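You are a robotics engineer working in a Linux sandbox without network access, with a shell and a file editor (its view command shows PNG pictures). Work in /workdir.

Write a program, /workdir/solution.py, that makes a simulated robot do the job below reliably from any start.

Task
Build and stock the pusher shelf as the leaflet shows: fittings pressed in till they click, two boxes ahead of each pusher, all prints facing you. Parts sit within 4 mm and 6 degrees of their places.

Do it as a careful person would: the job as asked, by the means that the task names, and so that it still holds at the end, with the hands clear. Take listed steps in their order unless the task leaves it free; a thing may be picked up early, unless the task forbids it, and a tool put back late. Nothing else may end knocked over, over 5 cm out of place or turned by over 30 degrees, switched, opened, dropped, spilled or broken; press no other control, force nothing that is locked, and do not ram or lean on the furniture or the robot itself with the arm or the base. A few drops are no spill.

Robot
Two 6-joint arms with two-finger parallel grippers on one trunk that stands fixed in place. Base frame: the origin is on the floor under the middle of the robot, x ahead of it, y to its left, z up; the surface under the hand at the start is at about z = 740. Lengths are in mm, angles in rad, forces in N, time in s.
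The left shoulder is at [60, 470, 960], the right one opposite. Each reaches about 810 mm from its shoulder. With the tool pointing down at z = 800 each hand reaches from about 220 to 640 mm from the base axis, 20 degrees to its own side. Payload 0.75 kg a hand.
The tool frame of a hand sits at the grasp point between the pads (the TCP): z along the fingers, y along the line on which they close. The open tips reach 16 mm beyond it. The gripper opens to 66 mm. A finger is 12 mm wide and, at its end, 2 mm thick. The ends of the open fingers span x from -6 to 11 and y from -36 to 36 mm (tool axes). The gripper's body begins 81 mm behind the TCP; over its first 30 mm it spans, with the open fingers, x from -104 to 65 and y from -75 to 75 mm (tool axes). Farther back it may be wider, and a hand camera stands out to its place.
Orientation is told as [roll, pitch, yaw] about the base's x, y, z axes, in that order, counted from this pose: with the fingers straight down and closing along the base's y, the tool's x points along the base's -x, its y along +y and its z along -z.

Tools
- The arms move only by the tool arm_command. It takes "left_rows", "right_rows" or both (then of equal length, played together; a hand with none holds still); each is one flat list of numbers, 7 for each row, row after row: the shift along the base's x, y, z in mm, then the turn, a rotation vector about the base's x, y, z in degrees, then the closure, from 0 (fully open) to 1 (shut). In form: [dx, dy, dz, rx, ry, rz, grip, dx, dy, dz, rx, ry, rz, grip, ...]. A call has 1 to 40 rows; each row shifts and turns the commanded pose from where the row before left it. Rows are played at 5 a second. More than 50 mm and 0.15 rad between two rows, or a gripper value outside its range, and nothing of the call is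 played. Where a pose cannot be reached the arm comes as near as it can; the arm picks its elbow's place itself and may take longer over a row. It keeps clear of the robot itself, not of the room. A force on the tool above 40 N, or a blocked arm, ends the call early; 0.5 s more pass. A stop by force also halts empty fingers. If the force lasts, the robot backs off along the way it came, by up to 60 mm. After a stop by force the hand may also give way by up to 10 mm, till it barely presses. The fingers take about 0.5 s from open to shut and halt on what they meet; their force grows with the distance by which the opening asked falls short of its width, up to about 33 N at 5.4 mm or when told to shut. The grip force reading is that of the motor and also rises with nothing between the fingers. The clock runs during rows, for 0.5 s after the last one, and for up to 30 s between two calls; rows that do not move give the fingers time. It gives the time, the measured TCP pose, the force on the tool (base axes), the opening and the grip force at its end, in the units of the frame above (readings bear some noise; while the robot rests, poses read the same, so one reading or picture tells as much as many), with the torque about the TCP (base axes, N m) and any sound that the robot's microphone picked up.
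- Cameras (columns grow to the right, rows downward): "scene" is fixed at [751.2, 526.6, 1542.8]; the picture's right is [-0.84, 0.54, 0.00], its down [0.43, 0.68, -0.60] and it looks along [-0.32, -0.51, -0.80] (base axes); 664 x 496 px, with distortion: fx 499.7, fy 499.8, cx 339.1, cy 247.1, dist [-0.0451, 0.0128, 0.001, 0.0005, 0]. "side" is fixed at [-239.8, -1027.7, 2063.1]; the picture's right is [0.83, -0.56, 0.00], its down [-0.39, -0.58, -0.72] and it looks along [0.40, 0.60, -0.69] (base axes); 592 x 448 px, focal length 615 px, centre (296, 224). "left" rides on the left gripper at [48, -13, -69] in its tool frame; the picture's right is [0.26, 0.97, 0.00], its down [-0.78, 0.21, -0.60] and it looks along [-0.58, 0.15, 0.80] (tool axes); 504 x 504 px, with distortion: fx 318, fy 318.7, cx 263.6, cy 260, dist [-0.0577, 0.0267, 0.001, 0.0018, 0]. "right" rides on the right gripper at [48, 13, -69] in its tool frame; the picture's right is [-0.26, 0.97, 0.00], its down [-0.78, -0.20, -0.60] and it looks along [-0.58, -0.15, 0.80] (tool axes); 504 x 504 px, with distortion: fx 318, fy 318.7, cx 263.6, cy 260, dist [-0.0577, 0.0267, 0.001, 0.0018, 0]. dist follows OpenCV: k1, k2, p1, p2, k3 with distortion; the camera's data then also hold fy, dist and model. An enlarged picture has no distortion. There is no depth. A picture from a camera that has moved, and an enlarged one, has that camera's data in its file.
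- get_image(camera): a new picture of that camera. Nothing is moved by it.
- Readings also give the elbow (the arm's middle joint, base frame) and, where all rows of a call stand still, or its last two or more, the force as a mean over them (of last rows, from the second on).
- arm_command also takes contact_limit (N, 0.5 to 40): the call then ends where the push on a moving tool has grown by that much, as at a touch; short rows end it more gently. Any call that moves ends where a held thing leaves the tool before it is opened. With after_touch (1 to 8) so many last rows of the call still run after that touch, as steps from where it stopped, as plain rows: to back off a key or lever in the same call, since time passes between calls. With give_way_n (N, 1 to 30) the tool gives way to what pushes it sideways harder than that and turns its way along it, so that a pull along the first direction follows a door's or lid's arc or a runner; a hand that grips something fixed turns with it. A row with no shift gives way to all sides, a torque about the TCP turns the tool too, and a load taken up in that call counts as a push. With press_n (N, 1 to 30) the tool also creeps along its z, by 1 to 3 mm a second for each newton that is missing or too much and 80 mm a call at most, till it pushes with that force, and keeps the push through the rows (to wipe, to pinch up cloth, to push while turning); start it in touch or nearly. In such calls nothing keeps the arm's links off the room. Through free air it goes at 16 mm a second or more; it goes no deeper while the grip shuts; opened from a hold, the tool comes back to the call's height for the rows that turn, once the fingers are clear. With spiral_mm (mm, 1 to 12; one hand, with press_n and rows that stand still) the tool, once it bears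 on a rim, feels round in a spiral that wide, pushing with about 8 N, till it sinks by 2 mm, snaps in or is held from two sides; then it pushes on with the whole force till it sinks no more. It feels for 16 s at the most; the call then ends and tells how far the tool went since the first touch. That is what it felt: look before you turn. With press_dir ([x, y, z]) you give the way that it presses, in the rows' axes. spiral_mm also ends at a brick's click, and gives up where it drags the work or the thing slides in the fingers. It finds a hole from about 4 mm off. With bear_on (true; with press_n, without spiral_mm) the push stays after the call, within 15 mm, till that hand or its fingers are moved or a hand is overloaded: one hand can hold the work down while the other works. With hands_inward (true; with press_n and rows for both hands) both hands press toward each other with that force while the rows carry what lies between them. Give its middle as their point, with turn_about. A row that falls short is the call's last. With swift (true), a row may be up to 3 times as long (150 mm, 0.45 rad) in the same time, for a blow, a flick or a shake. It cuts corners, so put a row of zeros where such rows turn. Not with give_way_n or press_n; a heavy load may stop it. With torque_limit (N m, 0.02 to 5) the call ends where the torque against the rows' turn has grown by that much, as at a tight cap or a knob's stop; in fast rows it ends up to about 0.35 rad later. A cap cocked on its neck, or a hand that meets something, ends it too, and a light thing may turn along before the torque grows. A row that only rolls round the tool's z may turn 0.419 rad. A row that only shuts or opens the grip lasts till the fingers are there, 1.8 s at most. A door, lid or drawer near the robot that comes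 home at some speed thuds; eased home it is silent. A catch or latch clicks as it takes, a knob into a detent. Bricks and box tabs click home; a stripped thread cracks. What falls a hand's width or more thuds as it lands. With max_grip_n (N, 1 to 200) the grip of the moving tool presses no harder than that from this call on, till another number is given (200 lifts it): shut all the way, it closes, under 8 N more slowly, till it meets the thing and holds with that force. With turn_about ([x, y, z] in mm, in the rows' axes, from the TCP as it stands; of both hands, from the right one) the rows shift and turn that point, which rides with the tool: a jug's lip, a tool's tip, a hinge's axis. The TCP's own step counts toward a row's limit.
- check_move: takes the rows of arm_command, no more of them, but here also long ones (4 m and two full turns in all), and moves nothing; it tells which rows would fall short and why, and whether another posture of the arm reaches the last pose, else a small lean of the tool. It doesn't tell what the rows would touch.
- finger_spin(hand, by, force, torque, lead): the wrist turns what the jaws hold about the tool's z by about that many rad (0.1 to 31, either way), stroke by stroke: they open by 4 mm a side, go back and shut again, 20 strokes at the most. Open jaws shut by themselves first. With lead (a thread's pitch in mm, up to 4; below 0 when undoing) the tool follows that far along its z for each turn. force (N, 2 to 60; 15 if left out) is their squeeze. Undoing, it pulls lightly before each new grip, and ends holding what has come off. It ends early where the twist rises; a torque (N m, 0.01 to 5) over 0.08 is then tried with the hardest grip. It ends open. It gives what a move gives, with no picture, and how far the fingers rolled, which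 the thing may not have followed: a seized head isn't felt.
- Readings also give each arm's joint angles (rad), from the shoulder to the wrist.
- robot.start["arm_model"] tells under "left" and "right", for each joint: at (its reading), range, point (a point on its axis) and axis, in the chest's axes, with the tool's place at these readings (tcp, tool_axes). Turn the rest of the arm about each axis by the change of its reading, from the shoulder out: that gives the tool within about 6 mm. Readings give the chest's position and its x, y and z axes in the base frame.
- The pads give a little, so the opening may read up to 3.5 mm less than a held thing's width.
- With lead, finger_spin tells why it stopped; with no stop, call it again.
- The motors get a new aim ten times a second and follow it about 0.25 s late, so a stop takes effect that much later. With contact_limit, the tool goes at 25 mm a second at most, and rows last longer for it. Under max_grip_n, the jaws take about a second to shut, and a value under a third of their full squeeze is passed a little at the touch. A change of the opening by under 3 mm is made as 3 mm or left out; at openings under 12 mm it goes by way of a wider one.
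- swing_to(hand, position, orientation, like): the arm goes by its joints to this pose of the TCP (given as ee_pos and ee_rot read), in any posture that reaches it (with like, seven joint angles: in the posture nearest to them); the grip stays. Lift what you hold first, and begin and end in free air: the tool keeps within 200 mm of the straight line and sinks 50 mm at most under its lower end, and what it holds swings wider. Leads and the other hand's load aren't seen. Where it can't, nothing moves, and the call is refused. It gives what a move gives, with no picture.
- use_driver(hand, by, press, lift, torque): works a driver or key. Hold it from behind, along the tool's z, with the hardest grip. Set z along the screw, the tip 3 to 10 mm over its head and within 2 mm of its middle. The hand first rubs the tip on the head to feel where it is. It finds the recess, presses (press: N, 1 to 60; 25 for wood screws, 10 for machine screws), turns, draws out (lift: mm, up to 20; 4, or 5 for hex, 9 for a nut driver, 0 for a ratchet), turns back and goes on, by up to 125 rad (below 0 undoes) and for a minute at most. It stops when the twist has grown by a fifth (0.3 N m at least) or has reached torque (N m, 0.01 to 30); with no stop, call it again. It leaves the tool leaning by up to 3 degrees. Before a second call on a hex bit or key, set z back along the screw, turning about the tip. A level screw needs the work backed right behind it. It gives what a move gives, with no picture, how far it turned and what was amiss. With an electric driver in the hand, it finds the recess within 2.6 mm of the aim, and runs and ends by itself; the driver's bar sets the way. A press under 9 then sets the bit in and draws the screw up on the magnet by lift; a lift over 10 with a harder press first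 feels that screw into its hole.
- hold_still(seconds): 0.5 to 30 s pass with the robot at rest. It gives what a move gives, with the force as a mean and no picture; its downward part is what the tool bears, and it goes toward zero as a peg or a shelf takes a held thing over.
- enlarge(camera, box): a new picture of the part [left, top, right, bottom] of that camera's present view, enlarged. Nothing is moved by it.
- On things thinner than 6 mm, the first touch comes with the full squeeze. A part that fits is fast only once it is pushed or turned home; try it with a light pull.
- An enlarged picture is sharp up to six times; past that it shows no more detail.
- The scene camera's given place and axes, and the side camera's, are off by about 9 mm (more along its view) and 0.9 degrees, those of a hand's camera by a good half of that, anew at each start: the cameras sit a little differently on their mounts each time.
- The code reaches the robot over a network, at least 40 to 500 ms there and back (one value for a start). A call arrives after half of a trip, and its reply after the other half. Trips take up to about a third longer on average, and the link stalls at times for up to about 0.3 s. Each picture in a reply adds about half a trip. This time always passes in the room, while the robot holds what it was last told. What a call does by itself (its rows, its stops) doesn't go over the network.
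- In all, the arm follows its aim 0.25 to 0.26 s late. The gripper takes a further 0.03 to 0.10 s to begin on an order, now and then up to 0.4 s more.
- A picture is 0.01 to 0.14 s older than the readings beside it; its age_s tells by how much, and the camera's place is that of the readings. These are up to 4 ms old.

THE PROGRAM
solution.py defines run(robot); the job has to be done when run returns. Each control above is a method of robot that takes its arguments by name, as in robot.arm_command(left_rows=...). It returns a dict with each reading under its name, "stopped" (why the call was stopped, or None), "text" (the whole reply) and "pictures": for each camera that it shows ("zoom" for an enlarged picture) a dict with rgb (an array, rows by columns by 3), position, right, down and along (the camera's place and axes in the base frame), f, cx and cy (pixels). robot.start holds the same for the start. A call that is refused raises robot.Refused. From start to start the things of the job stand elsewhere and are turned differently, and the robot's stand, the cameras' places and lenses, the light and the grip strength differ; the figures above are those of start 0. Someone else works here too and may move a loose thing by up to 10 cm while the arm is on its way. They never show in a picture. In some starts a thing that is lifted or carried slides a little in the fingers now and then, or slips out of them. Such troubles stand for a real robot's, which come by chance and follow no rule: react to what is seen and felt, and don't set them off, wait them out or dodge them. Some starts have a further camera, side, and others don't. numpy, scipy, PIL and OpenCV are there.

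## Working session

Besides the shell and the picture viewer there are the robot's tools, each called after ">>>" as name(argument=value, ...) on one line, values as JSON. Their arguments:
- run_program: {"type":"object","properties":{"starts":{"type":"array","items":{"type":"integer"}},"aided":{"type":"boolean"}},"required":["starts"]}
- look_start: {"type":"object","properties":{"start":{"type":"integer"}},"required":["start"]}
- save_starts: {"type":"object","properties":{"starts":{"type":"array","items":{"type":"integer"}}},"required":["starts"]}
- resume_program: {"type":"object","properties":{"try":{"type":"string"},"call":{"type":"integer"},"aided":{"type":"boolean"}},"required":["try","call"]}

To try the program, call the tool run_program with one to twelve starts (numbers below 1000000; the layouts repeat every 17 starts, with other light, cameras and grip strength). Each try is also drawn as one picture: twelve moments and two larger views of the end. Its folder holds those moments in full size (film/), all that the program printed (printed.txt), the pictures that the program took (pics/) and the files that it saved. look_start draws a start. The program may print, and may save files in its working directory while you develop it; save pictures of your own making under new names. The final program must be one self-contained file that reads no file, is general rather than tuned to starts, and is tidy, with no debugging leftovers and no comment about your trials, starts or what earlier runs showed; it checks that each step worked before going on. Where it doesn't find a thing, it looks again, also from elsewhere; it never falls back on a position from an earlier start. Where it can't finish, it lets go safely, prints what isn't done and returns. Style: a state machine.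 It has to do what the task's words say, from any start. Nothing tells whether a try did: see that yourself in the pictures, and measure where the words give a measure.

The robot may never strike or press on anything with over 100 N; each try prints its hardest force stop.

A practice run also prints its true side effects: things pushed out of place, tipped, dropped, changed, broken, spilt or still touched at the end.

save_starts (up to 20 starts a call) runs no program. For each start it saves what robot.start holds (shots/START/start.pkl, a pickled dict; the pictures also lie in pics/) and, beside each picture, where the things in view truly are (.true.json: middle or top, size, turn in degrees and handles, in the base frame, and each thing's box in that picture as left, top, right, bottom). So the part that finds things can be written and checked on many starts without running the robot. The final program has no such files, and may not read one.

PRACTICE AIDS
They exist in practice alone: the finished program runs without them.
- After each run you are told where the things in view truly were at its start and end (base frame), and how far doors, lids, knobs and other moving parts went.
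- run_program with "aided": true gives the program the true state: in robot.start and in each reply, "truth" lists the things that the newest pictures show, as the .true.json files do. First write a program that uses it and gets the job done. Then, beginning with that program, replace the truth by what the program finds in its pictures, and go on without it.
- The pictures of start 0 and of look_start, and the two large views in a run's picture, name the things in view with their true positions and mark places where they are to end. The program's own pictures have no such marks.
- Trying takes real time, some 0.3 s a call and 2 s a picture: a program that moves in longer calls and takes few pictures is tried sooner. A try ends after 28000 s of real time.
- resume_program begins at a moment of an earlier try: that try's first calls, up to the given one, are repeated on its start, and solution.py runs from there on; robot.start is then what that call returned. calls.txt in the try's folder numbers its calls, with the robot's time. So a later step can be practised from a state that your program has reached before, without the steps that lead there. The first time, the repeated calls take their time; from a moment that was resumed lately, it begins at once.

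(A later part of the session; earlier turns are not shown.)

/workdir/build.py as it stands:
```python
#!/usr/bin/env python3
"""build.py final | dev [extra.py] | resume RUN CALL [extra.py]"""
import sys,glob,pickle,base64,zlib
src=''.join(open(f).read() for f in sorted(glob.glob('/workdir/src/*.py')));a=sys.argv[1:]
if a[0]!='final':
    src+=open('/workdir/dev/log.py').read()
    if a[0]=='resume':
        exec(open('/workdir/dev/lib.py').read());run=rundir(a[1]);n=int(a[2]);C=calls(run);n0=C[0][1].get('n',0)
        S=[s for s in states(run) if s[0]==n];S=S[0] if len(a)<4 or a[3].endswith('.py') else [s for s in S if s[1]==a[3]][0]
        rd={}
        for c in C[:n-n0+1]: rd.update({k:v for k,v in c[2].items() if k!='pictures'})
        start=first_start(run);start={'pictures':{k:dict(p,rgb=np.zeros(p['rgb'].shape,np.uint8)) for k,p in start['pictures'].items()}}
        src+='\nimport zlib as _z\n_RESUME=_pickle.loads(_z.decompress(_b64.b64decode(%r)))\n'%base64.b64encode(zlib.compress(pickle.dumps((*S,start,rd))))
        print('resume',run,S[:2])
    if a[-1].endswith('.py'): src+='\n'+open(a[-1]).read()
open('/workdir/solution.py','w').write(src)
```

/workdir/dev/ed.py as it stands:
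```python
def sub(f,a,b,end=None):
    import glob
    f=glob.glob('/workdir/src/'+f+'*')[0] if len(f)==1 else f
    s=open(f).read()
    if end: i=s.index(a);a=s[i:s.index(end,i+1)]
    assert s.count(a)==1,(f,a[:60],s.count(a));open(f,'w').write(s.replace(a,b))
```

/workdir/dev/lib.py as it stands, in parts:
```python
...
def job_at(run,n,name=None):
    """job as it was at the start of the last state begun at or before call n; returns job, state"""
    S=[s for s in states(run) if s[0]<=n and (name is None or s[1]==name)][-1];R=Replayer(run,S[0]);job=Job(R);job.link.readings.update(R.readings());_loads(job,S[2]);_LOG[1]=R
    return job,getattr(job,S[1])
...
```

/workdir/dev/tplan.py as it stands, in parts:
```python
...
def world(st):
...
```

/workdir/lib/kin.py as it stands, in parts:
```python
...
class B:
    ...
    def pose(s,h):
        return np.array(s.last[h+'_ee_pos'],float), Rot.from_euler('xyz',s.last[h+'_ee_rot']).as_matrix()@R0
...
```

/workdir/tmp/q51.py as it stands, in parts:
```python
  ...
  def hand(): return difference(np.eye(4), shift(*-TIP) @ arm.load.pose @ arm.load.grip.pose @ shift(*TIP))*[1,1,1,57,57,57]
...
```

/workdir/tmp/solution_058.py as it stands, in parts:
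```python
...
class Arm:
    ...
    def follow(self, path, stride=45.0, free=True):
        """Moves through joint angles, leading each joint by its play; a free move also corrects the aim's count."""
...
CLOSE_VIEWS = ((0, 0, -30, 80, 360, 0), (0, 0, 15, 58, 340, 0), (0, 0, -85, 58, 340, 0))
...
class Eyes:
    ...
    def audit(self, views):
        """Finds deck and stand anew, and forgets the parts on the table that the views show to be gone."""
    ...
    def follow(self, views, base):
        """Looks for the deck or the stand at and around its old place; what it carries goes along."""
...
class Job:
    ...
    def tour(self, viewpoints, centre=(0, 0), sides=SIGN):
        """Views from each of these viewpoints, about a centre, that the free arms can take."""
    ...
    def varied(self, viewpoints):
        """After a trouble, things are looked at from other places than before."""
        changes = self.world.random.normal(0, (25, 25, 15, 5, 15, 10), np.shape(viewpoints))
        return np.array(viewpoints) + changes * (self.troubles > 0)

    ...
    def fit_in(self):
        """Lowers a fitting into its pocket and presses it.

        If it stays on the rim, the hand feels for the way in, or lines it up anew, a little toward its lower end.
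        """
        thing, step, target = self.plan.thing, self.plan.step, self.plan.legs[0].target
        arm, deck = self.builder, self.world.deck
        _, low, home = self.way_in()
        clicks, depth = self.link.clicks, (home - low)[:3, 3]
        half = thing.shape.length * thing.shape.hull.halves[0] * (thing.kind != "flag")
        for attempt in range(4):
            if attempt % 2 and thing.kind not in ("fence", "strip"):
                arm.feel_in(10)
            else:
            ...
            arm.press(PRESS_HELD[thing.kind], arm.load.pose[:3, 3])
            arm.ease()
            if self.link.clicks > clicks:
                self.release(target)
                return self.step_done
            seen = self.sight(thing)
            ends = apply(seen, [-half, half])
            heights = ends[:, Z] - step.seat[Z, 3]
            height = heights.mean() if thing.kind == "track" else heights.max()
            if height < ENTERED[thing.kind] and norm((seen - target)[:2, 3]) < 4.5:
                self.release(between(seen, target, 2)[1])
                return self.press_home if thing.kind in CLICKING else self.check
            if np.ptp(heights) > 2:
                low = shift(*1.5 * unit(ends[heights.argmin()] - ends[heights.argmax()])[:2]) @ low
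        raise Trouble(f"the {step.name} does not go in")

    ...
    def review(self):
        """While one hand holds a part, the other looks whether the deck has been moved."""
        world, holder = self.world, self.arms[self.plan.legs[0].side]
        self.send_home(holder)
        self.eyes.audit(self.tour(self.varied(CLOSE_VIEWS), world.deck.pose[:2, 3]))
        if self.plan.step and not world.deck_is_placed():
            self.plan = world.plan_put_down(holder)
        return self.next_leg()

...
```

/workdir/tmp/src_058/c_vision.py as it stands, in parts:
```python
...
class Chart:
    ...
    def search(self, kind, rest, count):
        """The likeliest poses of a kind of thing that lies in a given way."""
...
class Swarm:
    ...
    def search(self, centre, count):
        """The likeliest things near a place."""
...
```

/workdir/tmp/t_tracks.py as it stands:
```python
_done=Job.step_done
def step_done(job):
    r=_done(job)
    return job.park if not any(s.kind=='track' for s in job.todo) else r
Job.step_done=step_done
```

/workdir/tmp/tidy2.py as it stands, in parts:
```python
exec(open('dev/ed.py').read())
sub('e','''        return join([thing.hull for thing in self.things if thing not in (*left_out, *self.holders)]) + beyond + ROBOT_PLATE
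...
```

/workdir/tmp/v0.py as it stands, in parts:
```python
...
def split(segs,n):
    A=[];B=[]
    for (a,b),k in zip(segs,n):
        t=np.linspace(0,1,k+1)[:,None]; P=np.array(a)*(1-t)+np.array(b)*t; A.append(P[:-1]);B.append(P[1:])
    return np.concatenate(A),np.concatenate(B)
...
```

```bash
cd /workdir && sed -n 60,247p src/d_arm.py
```

```text
        return solve_joints(self.side, make_pose(rotation, self.reading("ee_pos")) @ TOOL_DOWN)

    @property
    def joints(self):
        return self.read_joints + self.offsets

    @property
    def lead(self):
        return self.aim - self.read_joints

    @property
    def tool(self):
        return tool_pose(self.side, self.joints)

    @property
    def width(self):
        return float(self.reading("width"))

    @property
    def is_bearing(self):
        return self.reading("contact_force")[Z] > 9

    @property
    def holding(self):
        """Whether the fingers still have the width of their load between them."""
        return self.load is not None and max(0.6, self.load.grip.width - 4) < self.width < self.load.grip.width + 3

    def blocks(self, joints=None):
        """The arm with its load, now or at other joint angles."""
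        joints = self.joints if joints is None else joints
        body = arm_blocks(self.side, joints, self.width)
        if not self.load:
            return body
        return body + self.load.thing.shape.hull.at(tool_pose(self.side, joints) @ self.load.pose)

    def send(self, rows, **options):
        """Plays rows of shifts and turns; a stop, a pose out of reach or a lost load is trouble."""
        for first in range(0, len(rows), 40):
            flat = [float(value) for row in rows[first:first + 40] for value in (*row, self.closure)]
            reply = self.link.call("arm_command", **{f"{self.side}_rows": flat}, **options)
            short, lost = "out of reach" in reply["text"] and not options, self.load and not self.holding
            expected = options or self.burden.any() and "left the tool" in str(reply["stopped"])
            if reply["stopped"] or short or lost or options:
                self.aim, self.burden = self.read_joints - self.SAG * bool(reply["stopped"]), np.zeros(6)
            if self.load:
                self.load.thing.pose = self.tool @ self.load.pose
            if lost:
                raise Trouble(f"the {self.load.thing.kind} has left the {self.side} hand")
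            if short:
                raise Trouble(f"the {self.side} arm cannot reach that far")
            if reply["stopped"] and not expected:
                raise Trouble(f"the {self.side} arm was stopped: {reply['stopped']}")

    def play(self, aims, stride):
        """Moves the motors' aim through joint angles."""
        rows, aims = [], [self.aim, *(np.array(aims) - self.offsets)]
        for first, last in zip(aims, aims[1:]):
            for count in itertools.count(1):
                poses = tool_pose(self.side, np.linspace(first, last, count + 1) + self.SAG)
                steps = difference(poses[:-1], poses[1:])
                if norm(steps[:, :3]).max() <= stride and norm(steps[:, 3:]).max() <= min(0.14, stride / 200):
                    break
            rows += list(steps / [1, 1, 1, DEG, DEG, DEG]) + [np.zeros(6)] * (stride > 30)
        self.aim = aims[-1]
        self.send(rows + [np.zeros(6)] * (1 + (stride > 10)))

    def follow(self, path, stride=45.0, free=True):
        """Moves through joint angles, leading each joint by its play; a free move also corrects the aim's count."""
        drift = (self.offsets - self.usual_offsets) * np.exp(-norm(path[-1] - self.joints) ** 2)
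        self.offsets = self.usual_offsets + drift
        mark, lead, aims = self.joints, np.clip(self.lead, -self.PLAY, self.PLAY), []
        for joints in path:
            moving = abs(joints - mark) > 0.001
            mark, lead = np.where(moving, joints, mark), np.where(moving, np.sign(joints - mark) * self.PLAY, lead)
            aims.append(joints + lead)
        self.play(aims, stride)
        if free:
            self.aim = self.aim - np.clip(0.45 * (path[-1] - self.joints), -stride / 1500, stride / 1500)

    def line_to(self, goal, stride):
        count = int(norm(difference(self.tool, goal) * LEVER) / stride) + 1
        path = solve_joints(self.side, between(self.tool, goal, count))
        if joint_room(path[1:]).min() < min(-0.15, joint_room(path[0])):
            raise Trouble(f"the {self.side} arm cannot reach that far")
        return path[1:]

    def go_straight(self, goal, stride=20.0, free=True):
        self.follow(self.line_to(goal, stride), stride * 1.2, free)

    def haul(self, goal):
        """Moves the tool in a straight line and keeps up the force that it exerts."""
        self.play(self.line_to(goal, 10.0) + self.lead, 12.0)

    def home_in(self, goal, point=TIP, tolerance=1.0, tries=3, height_weight=0.7):
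        """Brings a point of the tool frame, and the yaw, to their goal; gives what is left.

        Small errors are taken up by the wrist and the shoulder alone, as the other joints stick.  Where the
        tool bears on something, it goes no lower.
        """
        weights, wanted_place = np.array([1, 1, height_weight, 70]), apply(goal, point)
        for attempt in itertools.count():
            if self.is_bearing:
                goal = shift(z=max((apply(self.tool, point) - apply(goal, point))[Z], 0)) @ goal
            error = difference(self.tool @ shift(*point), goal @ shift(*point))[[0, 1, 2, 5]]
            if abs(error * weights).max() < tolerance or attempt == tries:
                if self.is_bearing:
                    self.ease()
                return wanted_place - apply(self.tool, point)
            if norm(error[:2]) > 3:
                change = solve_joints(self.side, goal) - self.joints
            else:
                slopes = jacobian(self.side, self.joints, point)[[0, 1, 2, 5]]
                with_height = abs(error * weights)[Z] > 0.7 * tolerance
                used, wanted = ([1, 3, 4, 5], [0, 1, 2, 3]) if with_height else ([3, 4, 5], [0, 1, 3])
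                change = np.zeros(6)
                change[used] = np.linalg.solve(slopes[wanted][:, used], error[wanted])
            self.follow([self.joints + change], 8.0)

    def rise(self, height):
        self.go_straight(raised(self.side, self.tool, height))

    def back_off(self):
        """Draws an empty hand back along its fingers, and lifts a full one, as far as the joints allow."""
        ways = ((0, 50), (25, 40)) if self.load else ((65, 0), (40, 30), (0, 60))
        goals = [raised(self.side, self.tool @ shift(z=-back), height) for back, height in ways]
        self.go_straight(max(goals, key=lambda goal: min(joint_room(solve_joints(self.side, goal)), -0.05)))

    def strain(self, force, point=TIP):
        """How far each motor has to aim beyond its joint for a point to press down with this force."""
        return jacobian(self.side, self.joints, point)[Z] * -force / 1000 / self.STIFFNESS

    def push(self, force, point=TIP):
        """Leans on a point with this much more downward force."""
        self.play([self.joints + self.lead + self.strain(force, point)], 4.0)

    def press(self, limit, point=TIP):
        """Pushes down harder and harder, till something clicks, the force is at its limit or the tool slides off."""
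        clicks, start = self.link.clicks, self.tool
        for _ in range(int(limit / 5) + 2):
            force, way = self.reading("contact_force")[Z], norm((self.tool - start)[:3, 3])
            if self.link.clicks > clicks or force > limit - 2 or way > 18:
                break
            self.push(5, point)

    def touch_down(self):
        """Lowers the tool till it sinks no more."""
        for _ in range(4):
            height = self.tool[Z, 3]
            self.go_straight(shift(z=-3) @ self.tool, 4.0, free=False)
            if self.tool[Z, 3] > height - 1.2:
                break
        if self.is_bearing:
            self.ease()

    def take_weight(self, force):
        """Pulls up with this force, and from then on counts that pull as sag."""
        self.go_straight(shift(z=1) @ self.tool, 4.0, free=False)
        aim = self.aim
        self.push(-force)
        self.aim, self.burden = aim, self.aim - aim

    def feel_in(self, force):
        """Feels round for the opening that the load stands on the rim of; if it finds none, the push stays."""
        self.send([np.zeros(6)], press_n=force, spiral_mm=4, press_dir=[0, 0, -1])
        if not self.link.readings["stopped"]:
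            self.aim = self.aim + self.strain(force + 4)

    def ease(self):
        """Takes back the force that the tool exerts."""
        self.aim, self.burden = self.aim + self.burden, np.zeros(6)
        self.play([self.joints], 10.0)

    def open_to(self, width):
        closure = float(np.clip(1 - width / FULL_OPENING, 0, 1))
        if closure != self.closure:
            self.closure = closure
            self.send([np.zeros(6)])

    def take(self, thing, grip):
        self.open_to(0)
        self.load = Load(thing, grip, squared(invert(self.tool) @ thing.pose, grip))
        if not self.holding:
            raise Trouble(f"the {self.side} hand has missed the {thing.kind}")
        thing.base = None

    def let_go(self, play):
        self.load = None
        self.open_to(self.width + play)
```

```bash
cd /workdir && cat > tmp/q2.py <<'EOF'
import glob,re,numpy as np
rows=[]
for f in sorted(glob.glob('runs/05[0346]_*/log.txt')+glob.glob('runs/060_*/log.txt')):
    L=open(f).read().split('\n');state=kind=None;eased=False
    for i,l in enumerate(L):
        m=re.match(r'\[(\d+) t=\d+\] (\w+) ?(\w*)',l)
        if m:
            state=m[2];att=0
            if state=='reach': kind=m[3]
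            eased=False;continue
        if state=='fit_in' and kind=='track':
            if ' ease F' in l: eased=True
            if 'home_in' in l: eased=False
            h=re.search(r'hand \[(.*?)\]',l)
            if h: hand=np.array(h[1].split(),float)
            if l.strip().startswith('sight') and eased:
                s=np.array(re.search(r'\[(.*)\]',l)[1].split(),float);nx=L[i+1]
                rel=nx.startswith('[') and 'press_home' in nx
                after=[re.match(r'\[\d+ t=\d+\] (\w+)',x)[1] for x in L[i+1:i+80] if x.startswith('[')][:5]
                rows.append((f[5:18],att,s,hand[2],rel,after));att+=1;eased=False
print(len(rows),'first attempts',sum(r[1]==0 for r in rows),'released first',sum(r[1]==0 and r[4] for r in rows))
ok=[r for r in rows if r[4]]
print('released: height vs hand z',np.polyfit([r[3] for r in ok],[r[2][2] for r in ok],1),np.percentile([r[3] for r in rows if r[1]==0],[0,5,25,50,75,95,100]))
print('released, not clean:');[print(r[:4],r[5]) for r in ok if r[5][1]!='step_done']
print('released high:');[print(r[:4],r[5][:2]) for r in ok if r[2][2]>4.1]
print('not released:');[print(r[:4]) for r in rows if not r[4] and r[1]%2==0]
EOF
python3 tmp/q2.py | cut -c1-190; sed -n 255,284p src/b_shapes.py
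```

```text
197 first attempts 159 released first 138
released: height vs hand z [-0.35933103  2.6400234 ] [-2.8  -1.62 -0.75 -0.1   0.7   1.61  3.1 ]
released, not clean:
('053_start101/', 1, array([-0.7,  1.1,  4.5,  2.8,  1.4,  0.8]), np.float64(-1.6)) ['press_home', 'check', 'press_home', 'step_done', 'choose']
released high:
('050_start76/l', 0, array([-0.5,  0.5,  4.4,  0.4,  0. , -0.2]), np.float64(-1.8)) ['press_home', 'step_done']
('050_start77/l', 0, array([-0.1,  1. ,  4.4,  0.3, -0.9, -0.3]), np.float64(0.8)) ['press_home', 'step_done']
('053_start100/', 0, array([ 0.6, -0.6,  4.5, -0.1, -0.6, -0.1]), np.float64(-0.6)) ['press_home', 'step_done']
('053_start101/', 1, array([-0.7,  1.1,  4.5,  2.8,  1.4,  0.8]), np.float64(-1.6)) ['press_home', 'check']
('053_start96/l', 0, array([-1.2,  1.1,  4.7,  0.2,  0.9, -0.4]), np.float64(0.7)) ['press_home', 'step_done']
('053_start97/l', 0, array([-0.7,  0.9,  4.5,  1. ,  0.4,  0.5]), np.float64(-0.7)) ['press_home', 'step_done']
('054_start111/', 2, array([-0.8,  0.3,  4.3,  0.2, -0.1,  0. ]), np.float64(-2.0)) ['press_home', 'step_done']
('054_start112/', 0, array([-1.4,  1.3,  4.6,  0.5,  0.5,  0.1]), np.float64(0.6)) ['press_home', 'step_done']
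('056_start121/', 2, array([-0.5,  0.3,  4.3,  0.5,  0.6,  0.3]), np.float64(-2.7)) ['press_home', 'step_done']
('060_start134/', 0, array([-0.2, -0.1,  4.2,  1. ,  0.7,  0.1]), np.float64(-0.4)) ['press_home', 'step_done']
not released:
('050_start71/l', 0, array([-1.2,  1.3,  4.9,  0.6, -0.6,  0.2]), np.float64(-0.1))
('050_start81/l', 0, array([-1.4,  1.7,  4.9,  0.3,  0.1, -0.2]), np.float64(-1.0))
('053_start101/', 0, array([-2.7,  2.4,  7.2,  0.7, -0.5, -0.1]), np.float64(-1.1))
('053_start102/', 0, array([-0.6,  0.9,  4.9,  0.4,  0.6,  0.2]), np.float64(3.1))
('053_start105/', 0, array([-0.5,  1.1,  4.8,  0.8,  0.4, -0.2]), np.float64(1.3))
('054_start109/', 0, array([-2.2,  1.3,  5.3, -0. ,  0.3, -0.1]), np.float64(-1.4))
('054_start110/', 0, array([-0.8,  1.6,  5.8,  0.8, -0.2,  0.1]), np.float64(-0.4))
('054_start111/', 0, array([ 0. ,  1.4,  4.8,  0.4,  0.5, -0.1]), np.float64(-1.6))
('056_start119/', 0, array([-1.7,  1.7,  5. ,  0.1, -0.1, -0.1]), np.float64(-1.1))
('056_start121/', 0, array([-1.4,  3.2,  6.6,  0.7,  0.4,  0.1]), np.float64(-1.6))
('056_start123/', 0, array([-2. ,  2.1,  6.4,  0.8, -0.1,  0.4]), np.float64(0.2))
('056_start123/', 0, array([-0.4,  1.5,  6.6,  0. , -1.2, -0.1]), np.float64(0.2))
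('056_start125/', 0, array([-0.2,  0.3,  5.8,  0.1, -0.7, -0.1]), np.float64(-1.3))
('056_start125/', 2, array([-0.2,  0. ,  4.8,  0.3, -0.1,  0.3]), np.float64(-1.6))
('056_start127/', 0, array([-1. ,  2.4,  5.1,  1.1,  0.5,  0.1]), np.float64(-0.3))
('056_start130/', 0, array([-2.7,  2.4,  8.4,  0.1, -0. , -0.2]), np.float64(0.3))
('060_start134/', 0, array([-1.2,  0.9,  5.3,  0.3, -0.1, -0.1]), np.float64(-1.2))
('060_start134/', 2, array([-0.5, -1.4,  4.9,  0.5,  0.8, -0.2]), np.float64(-1.3))
('060_start134/', 0, array([-1.5,  3.8,  5.7,  1.3,  0.9,  0.2]), np.float64(-1.5))
('060_start134/', 2, array([-1.8, -0.2,  6. ,  1.4,  1. ,  0.3]), np.float64(-2.0))
('060_start134/', 0, array([-1.8,  3. ,  6.5,  1.6, -0.3,  0.2]), np.float64(-1.9))
('060_start134/', 2, array([-1.3, -0.3,  7.5, -0.1,  1.5, -0.1]), np.float64(-1.4))
('060_start134/', 0, array([-2.2,  2.2,  6.9,  0.8,  0.3, -0.3]), np.float64(-2.1))
('060_start134/', 2, array([-5.8,  2. ,  8.3,  1.1,  0.9,  0.1]), np.float64(-2.5))
('060_start135/', 0, array([-2.5,  4.9,  6. ,  0.8,  1. ,  0. ]), np.float64(-0.7))
('060_start135/', 0, array([-1.2,  1.7,  5.2,  0.4, -0.1, -0.1]), np.float64(0.4))
        merits.append(merit + worth - flush * 4 * abs(lean))
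    return Grip(np.array(poses), width, min(width + play, FULL_OPENING), np.array(merits))


def from_both_faces(across, width, face, depth, tips, **options):
    """Flush grips for a thing that lies on either of two opposite faces."""
    return [pinches(across, width, [np.array(tip) + side * depth * np.eye(4)[face] for tip in tips],
                    tuple(side * np.eye(3)[face]), flush=True, **options) for side in (1, -1)]


def along_x(z, *places):
    return [(x, 0, z, -abs(x) / 14) for x in places]


def along_y(z, *places):
    return [(0, y, z, -abs(y) / 14) for y in places]


GRIPS = {
    "deck": [pinches(across, width, [(x, y, 11.8, -np.hypot(x, y) / 12) for x in xs for y in ys], play=11, flush=True)
             for across, width, xs, ys in ((X, 41, TRACK_X, (-40, -20, 0, 25, 50)), (X, 36.5, [95.8], (-20, 5, 30)),
                                           (X, 8.2, [-109.9], (-20, 5, 30)), (Y, 25.7, TRACK_X, [-75.6]),
                                           (Y, 9.5, TRACK_X, [83.8]))],
    "track": [pinches(X, 30, along_y(5.2, -15, 0, 15, 30), flush=True), pinches(Y, 3.5, [(0, -65.2, 47, 0)], merit=-8),
              *from_both_faces(Y, 3.5, X, 0, [(0, -65.2, 40, -8)]),
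              *from_both_faces(Z, 9, X, 0, along_y(4.5, -15, 10, 35), merit=-8),
              pinches(X, 30, along_y(7, -20, 0, 20), toward=(0, 0, 1), flush=True)],
    "divider": [pinches(X, 2.4, along_y(30, -50, -25, -12, 0, 12, 25, 50)),
                *from_both_faces(Z, 44, X, 7.5, along_y(22, -50, -35, 0, 35, 50))],
    "fence": [pinches(Y, 4, along_x(41, -80, -56, 0, 56, 80)),
```

```bash
cd /workdir && cat > tmp/fix3.py <<'EOF'
exec(open('dev/ed.py').read())
sub('g','''        If it stays on the rim, the hand feels for the way in, or lines it up anew, a little toward its lower end.
''','''        If it stays on the rim, the hand feels for the way in, or lines it up anew, a little toward its lower end.
        A track that is gripped deep hangs from fingertips that rest on the deck: each attempt lets it go from higher.
''')
sub('g','''heights.mean() if thing.kind == "track" else heights.max()''','''heights.mean() - 0.6 * attempt if thing.kind == "track" else heights.max()''')
sub('g','''        self.eyes.audit(self.tour(self.varied(CLOSE_VIEWS), world.deck.pose[:2, 3]))
''','''        views = self.tour(self.varied(CLOSE_VIEWS), world.deck.pose[:2, 3])
        for base in (world.deck, world.stand):
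            self.eyes.follow(views, base)
''')
sub('g','''the other looks whether the deck has been moved."""''','''the other looks whether the deck or the stand has been moved."""''')
EOF
python3 tmp/fix3.py; awk 'length($0)>120{print FILENAME":"FNR": "$0}' src/*.py; diff -r src tmp/src_058; export OMP_NUM_THREADS=1 OPENBLAS_NUM_THREADS=1
cat > tmp/q3.py <<'EOF'
exec(open('/workdir/dev/lib.py').read())
job,st=job_at('060_start134',420,'review');n=len(job.world.things);print(st().__name__,n,len(job.world.things),job.link.robot.n)
EOF
python3 tmp/q3.py; ./build.py resume 060_start134 347 fit_in tmp/t_tracks.py
```

```text
diff -r src/g_job.py tmp/src_058/g_job.py
418d417
<         A track that is gripped deep hangs from fingertips that rest on the deck: each attempt lets it go from higher.
441c440
<             height = heights.mean() - 0.6 * attempt if thing.kind == "track" else heights.max()
---
>             height = heights.mean() if thing.kind == "track" else heights.max()
587c586
<         """While one hand holds a part, the other looks whether the deck or the stand has been moved."""
---
>         """While one hand holds a part, the other looks whether the deck has been moved."""
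590,592c589
<         views = self.tour(self.varied(CLOSE_VIEWS), world.deck.pose[:2, 3])
<         for base in (world.deck, world.stand):
<             self.eyes.follow(views, base)
---
>         self.eyes.audit(self.tour(self.varied(CLOSE_VIEWS), world.deck.pose[:2, 3]))
insert 19 19 428
resume /workdir/runs/060_start134 (347, 'fit_in')
```

>>> resume_program(try="060_start134", call=347, aided=true)

```text
start 134: the program ran to its end; ended at 712 s after 39 calls; force stops 0; side effects: none; picture: runs/061_start134/film.png
truly, at the start (base frame, mm): pusher shelf deck middle [545.0, 51.0, 748.0], turned -96.0 degrees; eye cream box middle [348.0, 386.0, 781.0], turned 127.0 degrees; eye cream box middle [377.0, -259.0, 781.0], turned 63.0 degrees; neck cream box middle [410.0, 313.0, 781.0], turned 97.0 degrees; neck cream box middle [445.0, -124.0, 781.0], turned -149.0 degrees; hand cream box middle [347.0, 290.0, 781.0], turned 55.0 degrees; hand cream box middle [406.0, -187.0, 781.0], turned -156.0 degrees; price strip middle [350.0, 87.0, 764.0], turned -92.0 degrees; lane divider middle [575.0, 207.0, 762.0], turned -86.0 degrees; lane divider middle [581.0, 241.0, 762.0], turned -90.0 degrees; lane divider middle [546.0, 297.0, 745.0], turned 112.0 degrees; lane divider middle [521.0, 392.0, 745.0], turned 103.0 degrees; front fence middle [390.0, 86.0, 771.0], turned -92.0 degrees; pusher track middle [573.0, -132.0, 750.0], turned -94.0 degrees; pusher track middle [609.0, -199.0, 750.0], turned -97.0 degrees; pusher track middle [475.0, -325.0, 751.0], turned 152.0 degrees
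truly, at the end (base frame, mm): pusher shelf deck middle [548.0, -151.0, 748.0], turned -90.0 degrees; eye cream box middle [348.0, 386.0, 781.0], turned 127.0 degrees; eye cream box middle [377.0, -259.0, 781.0], turned 63.0 degrees; neck cream box middle [410.0, 313.0, 781.0], turned 97.0 degrees; neck cream box middle [378.0, -121.0, 781.0], turned 0.0 degrees; hand cream box middle [347.0, 290.0, 781.0], turned 55.0 degrees; hand cream box middle [406.0, -187.0, 781.0], turned -156.0 degrees; price strip middle [350.0, 87.0, 764.0], turned -92.0 degrees; lane divider middle [575.0, 207.0, 762.0], turned -86.0 degrees; lane divider middle [581.0, 241.0, 762.0], turned -90.0 degrees; lane divider middle [546.0, 297.0, 745.0], turned 112.0 degrees; lane divider middle [521.0, 392.0, 745.0], turned 103.0 degrees; front fence middle [390.0, 86.0, 771.0], turned -92.0 degrees; pusher track middle [556.0, -137.0, 762.0], turned -90.0 degrees; pusher track middle [556.0, -193.0, 762.0], turned -90.0 degrees; pusher track middle [556.0, -81.0, 762.0], turned -90.0 degrees
The left track is in.
Not done: divider 1, divider 2, divider 3, divider 4, fence, first teal box, second teal box, first purple box, second purple box, first orange box, second orange box, price strip, flag
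```

```bash
cd /workdir && grep -E "sight|heard|^\[" runs/061_start134/log.txt | cut -c1-100; ./build.py final && cp solution.py tmp/solution_062.py && cp -r src tmp/src_062 && python3 -c "
import ast,sys;s=open('/workdir/solution.py').read();ast.parse(s);print(len(s.splitlines()),max(map(len,s.splitlines())))" && grep -n -i -E "open\(|pickle|truth|debug|trial" solution.py
```

```text
[347 t=0] fit_in 
      sight [-1.8  2.7 11.6 -0.2  0.7  0.1]
      sight [-0.8 -0.5  4.6  0.2  0.5 -0.2]
[370 t=677] press_home 
      heard snap
[384 t=703] step_done 
[384 t=703] park 
[386 t=712] report 
2682 120
631:        def seen_at(trial):
632:            place(trial * spread)
641:            moved = views[i].pixels(np.array([trial[k] for trial in nudged])) - views[i].pixels(points)
```

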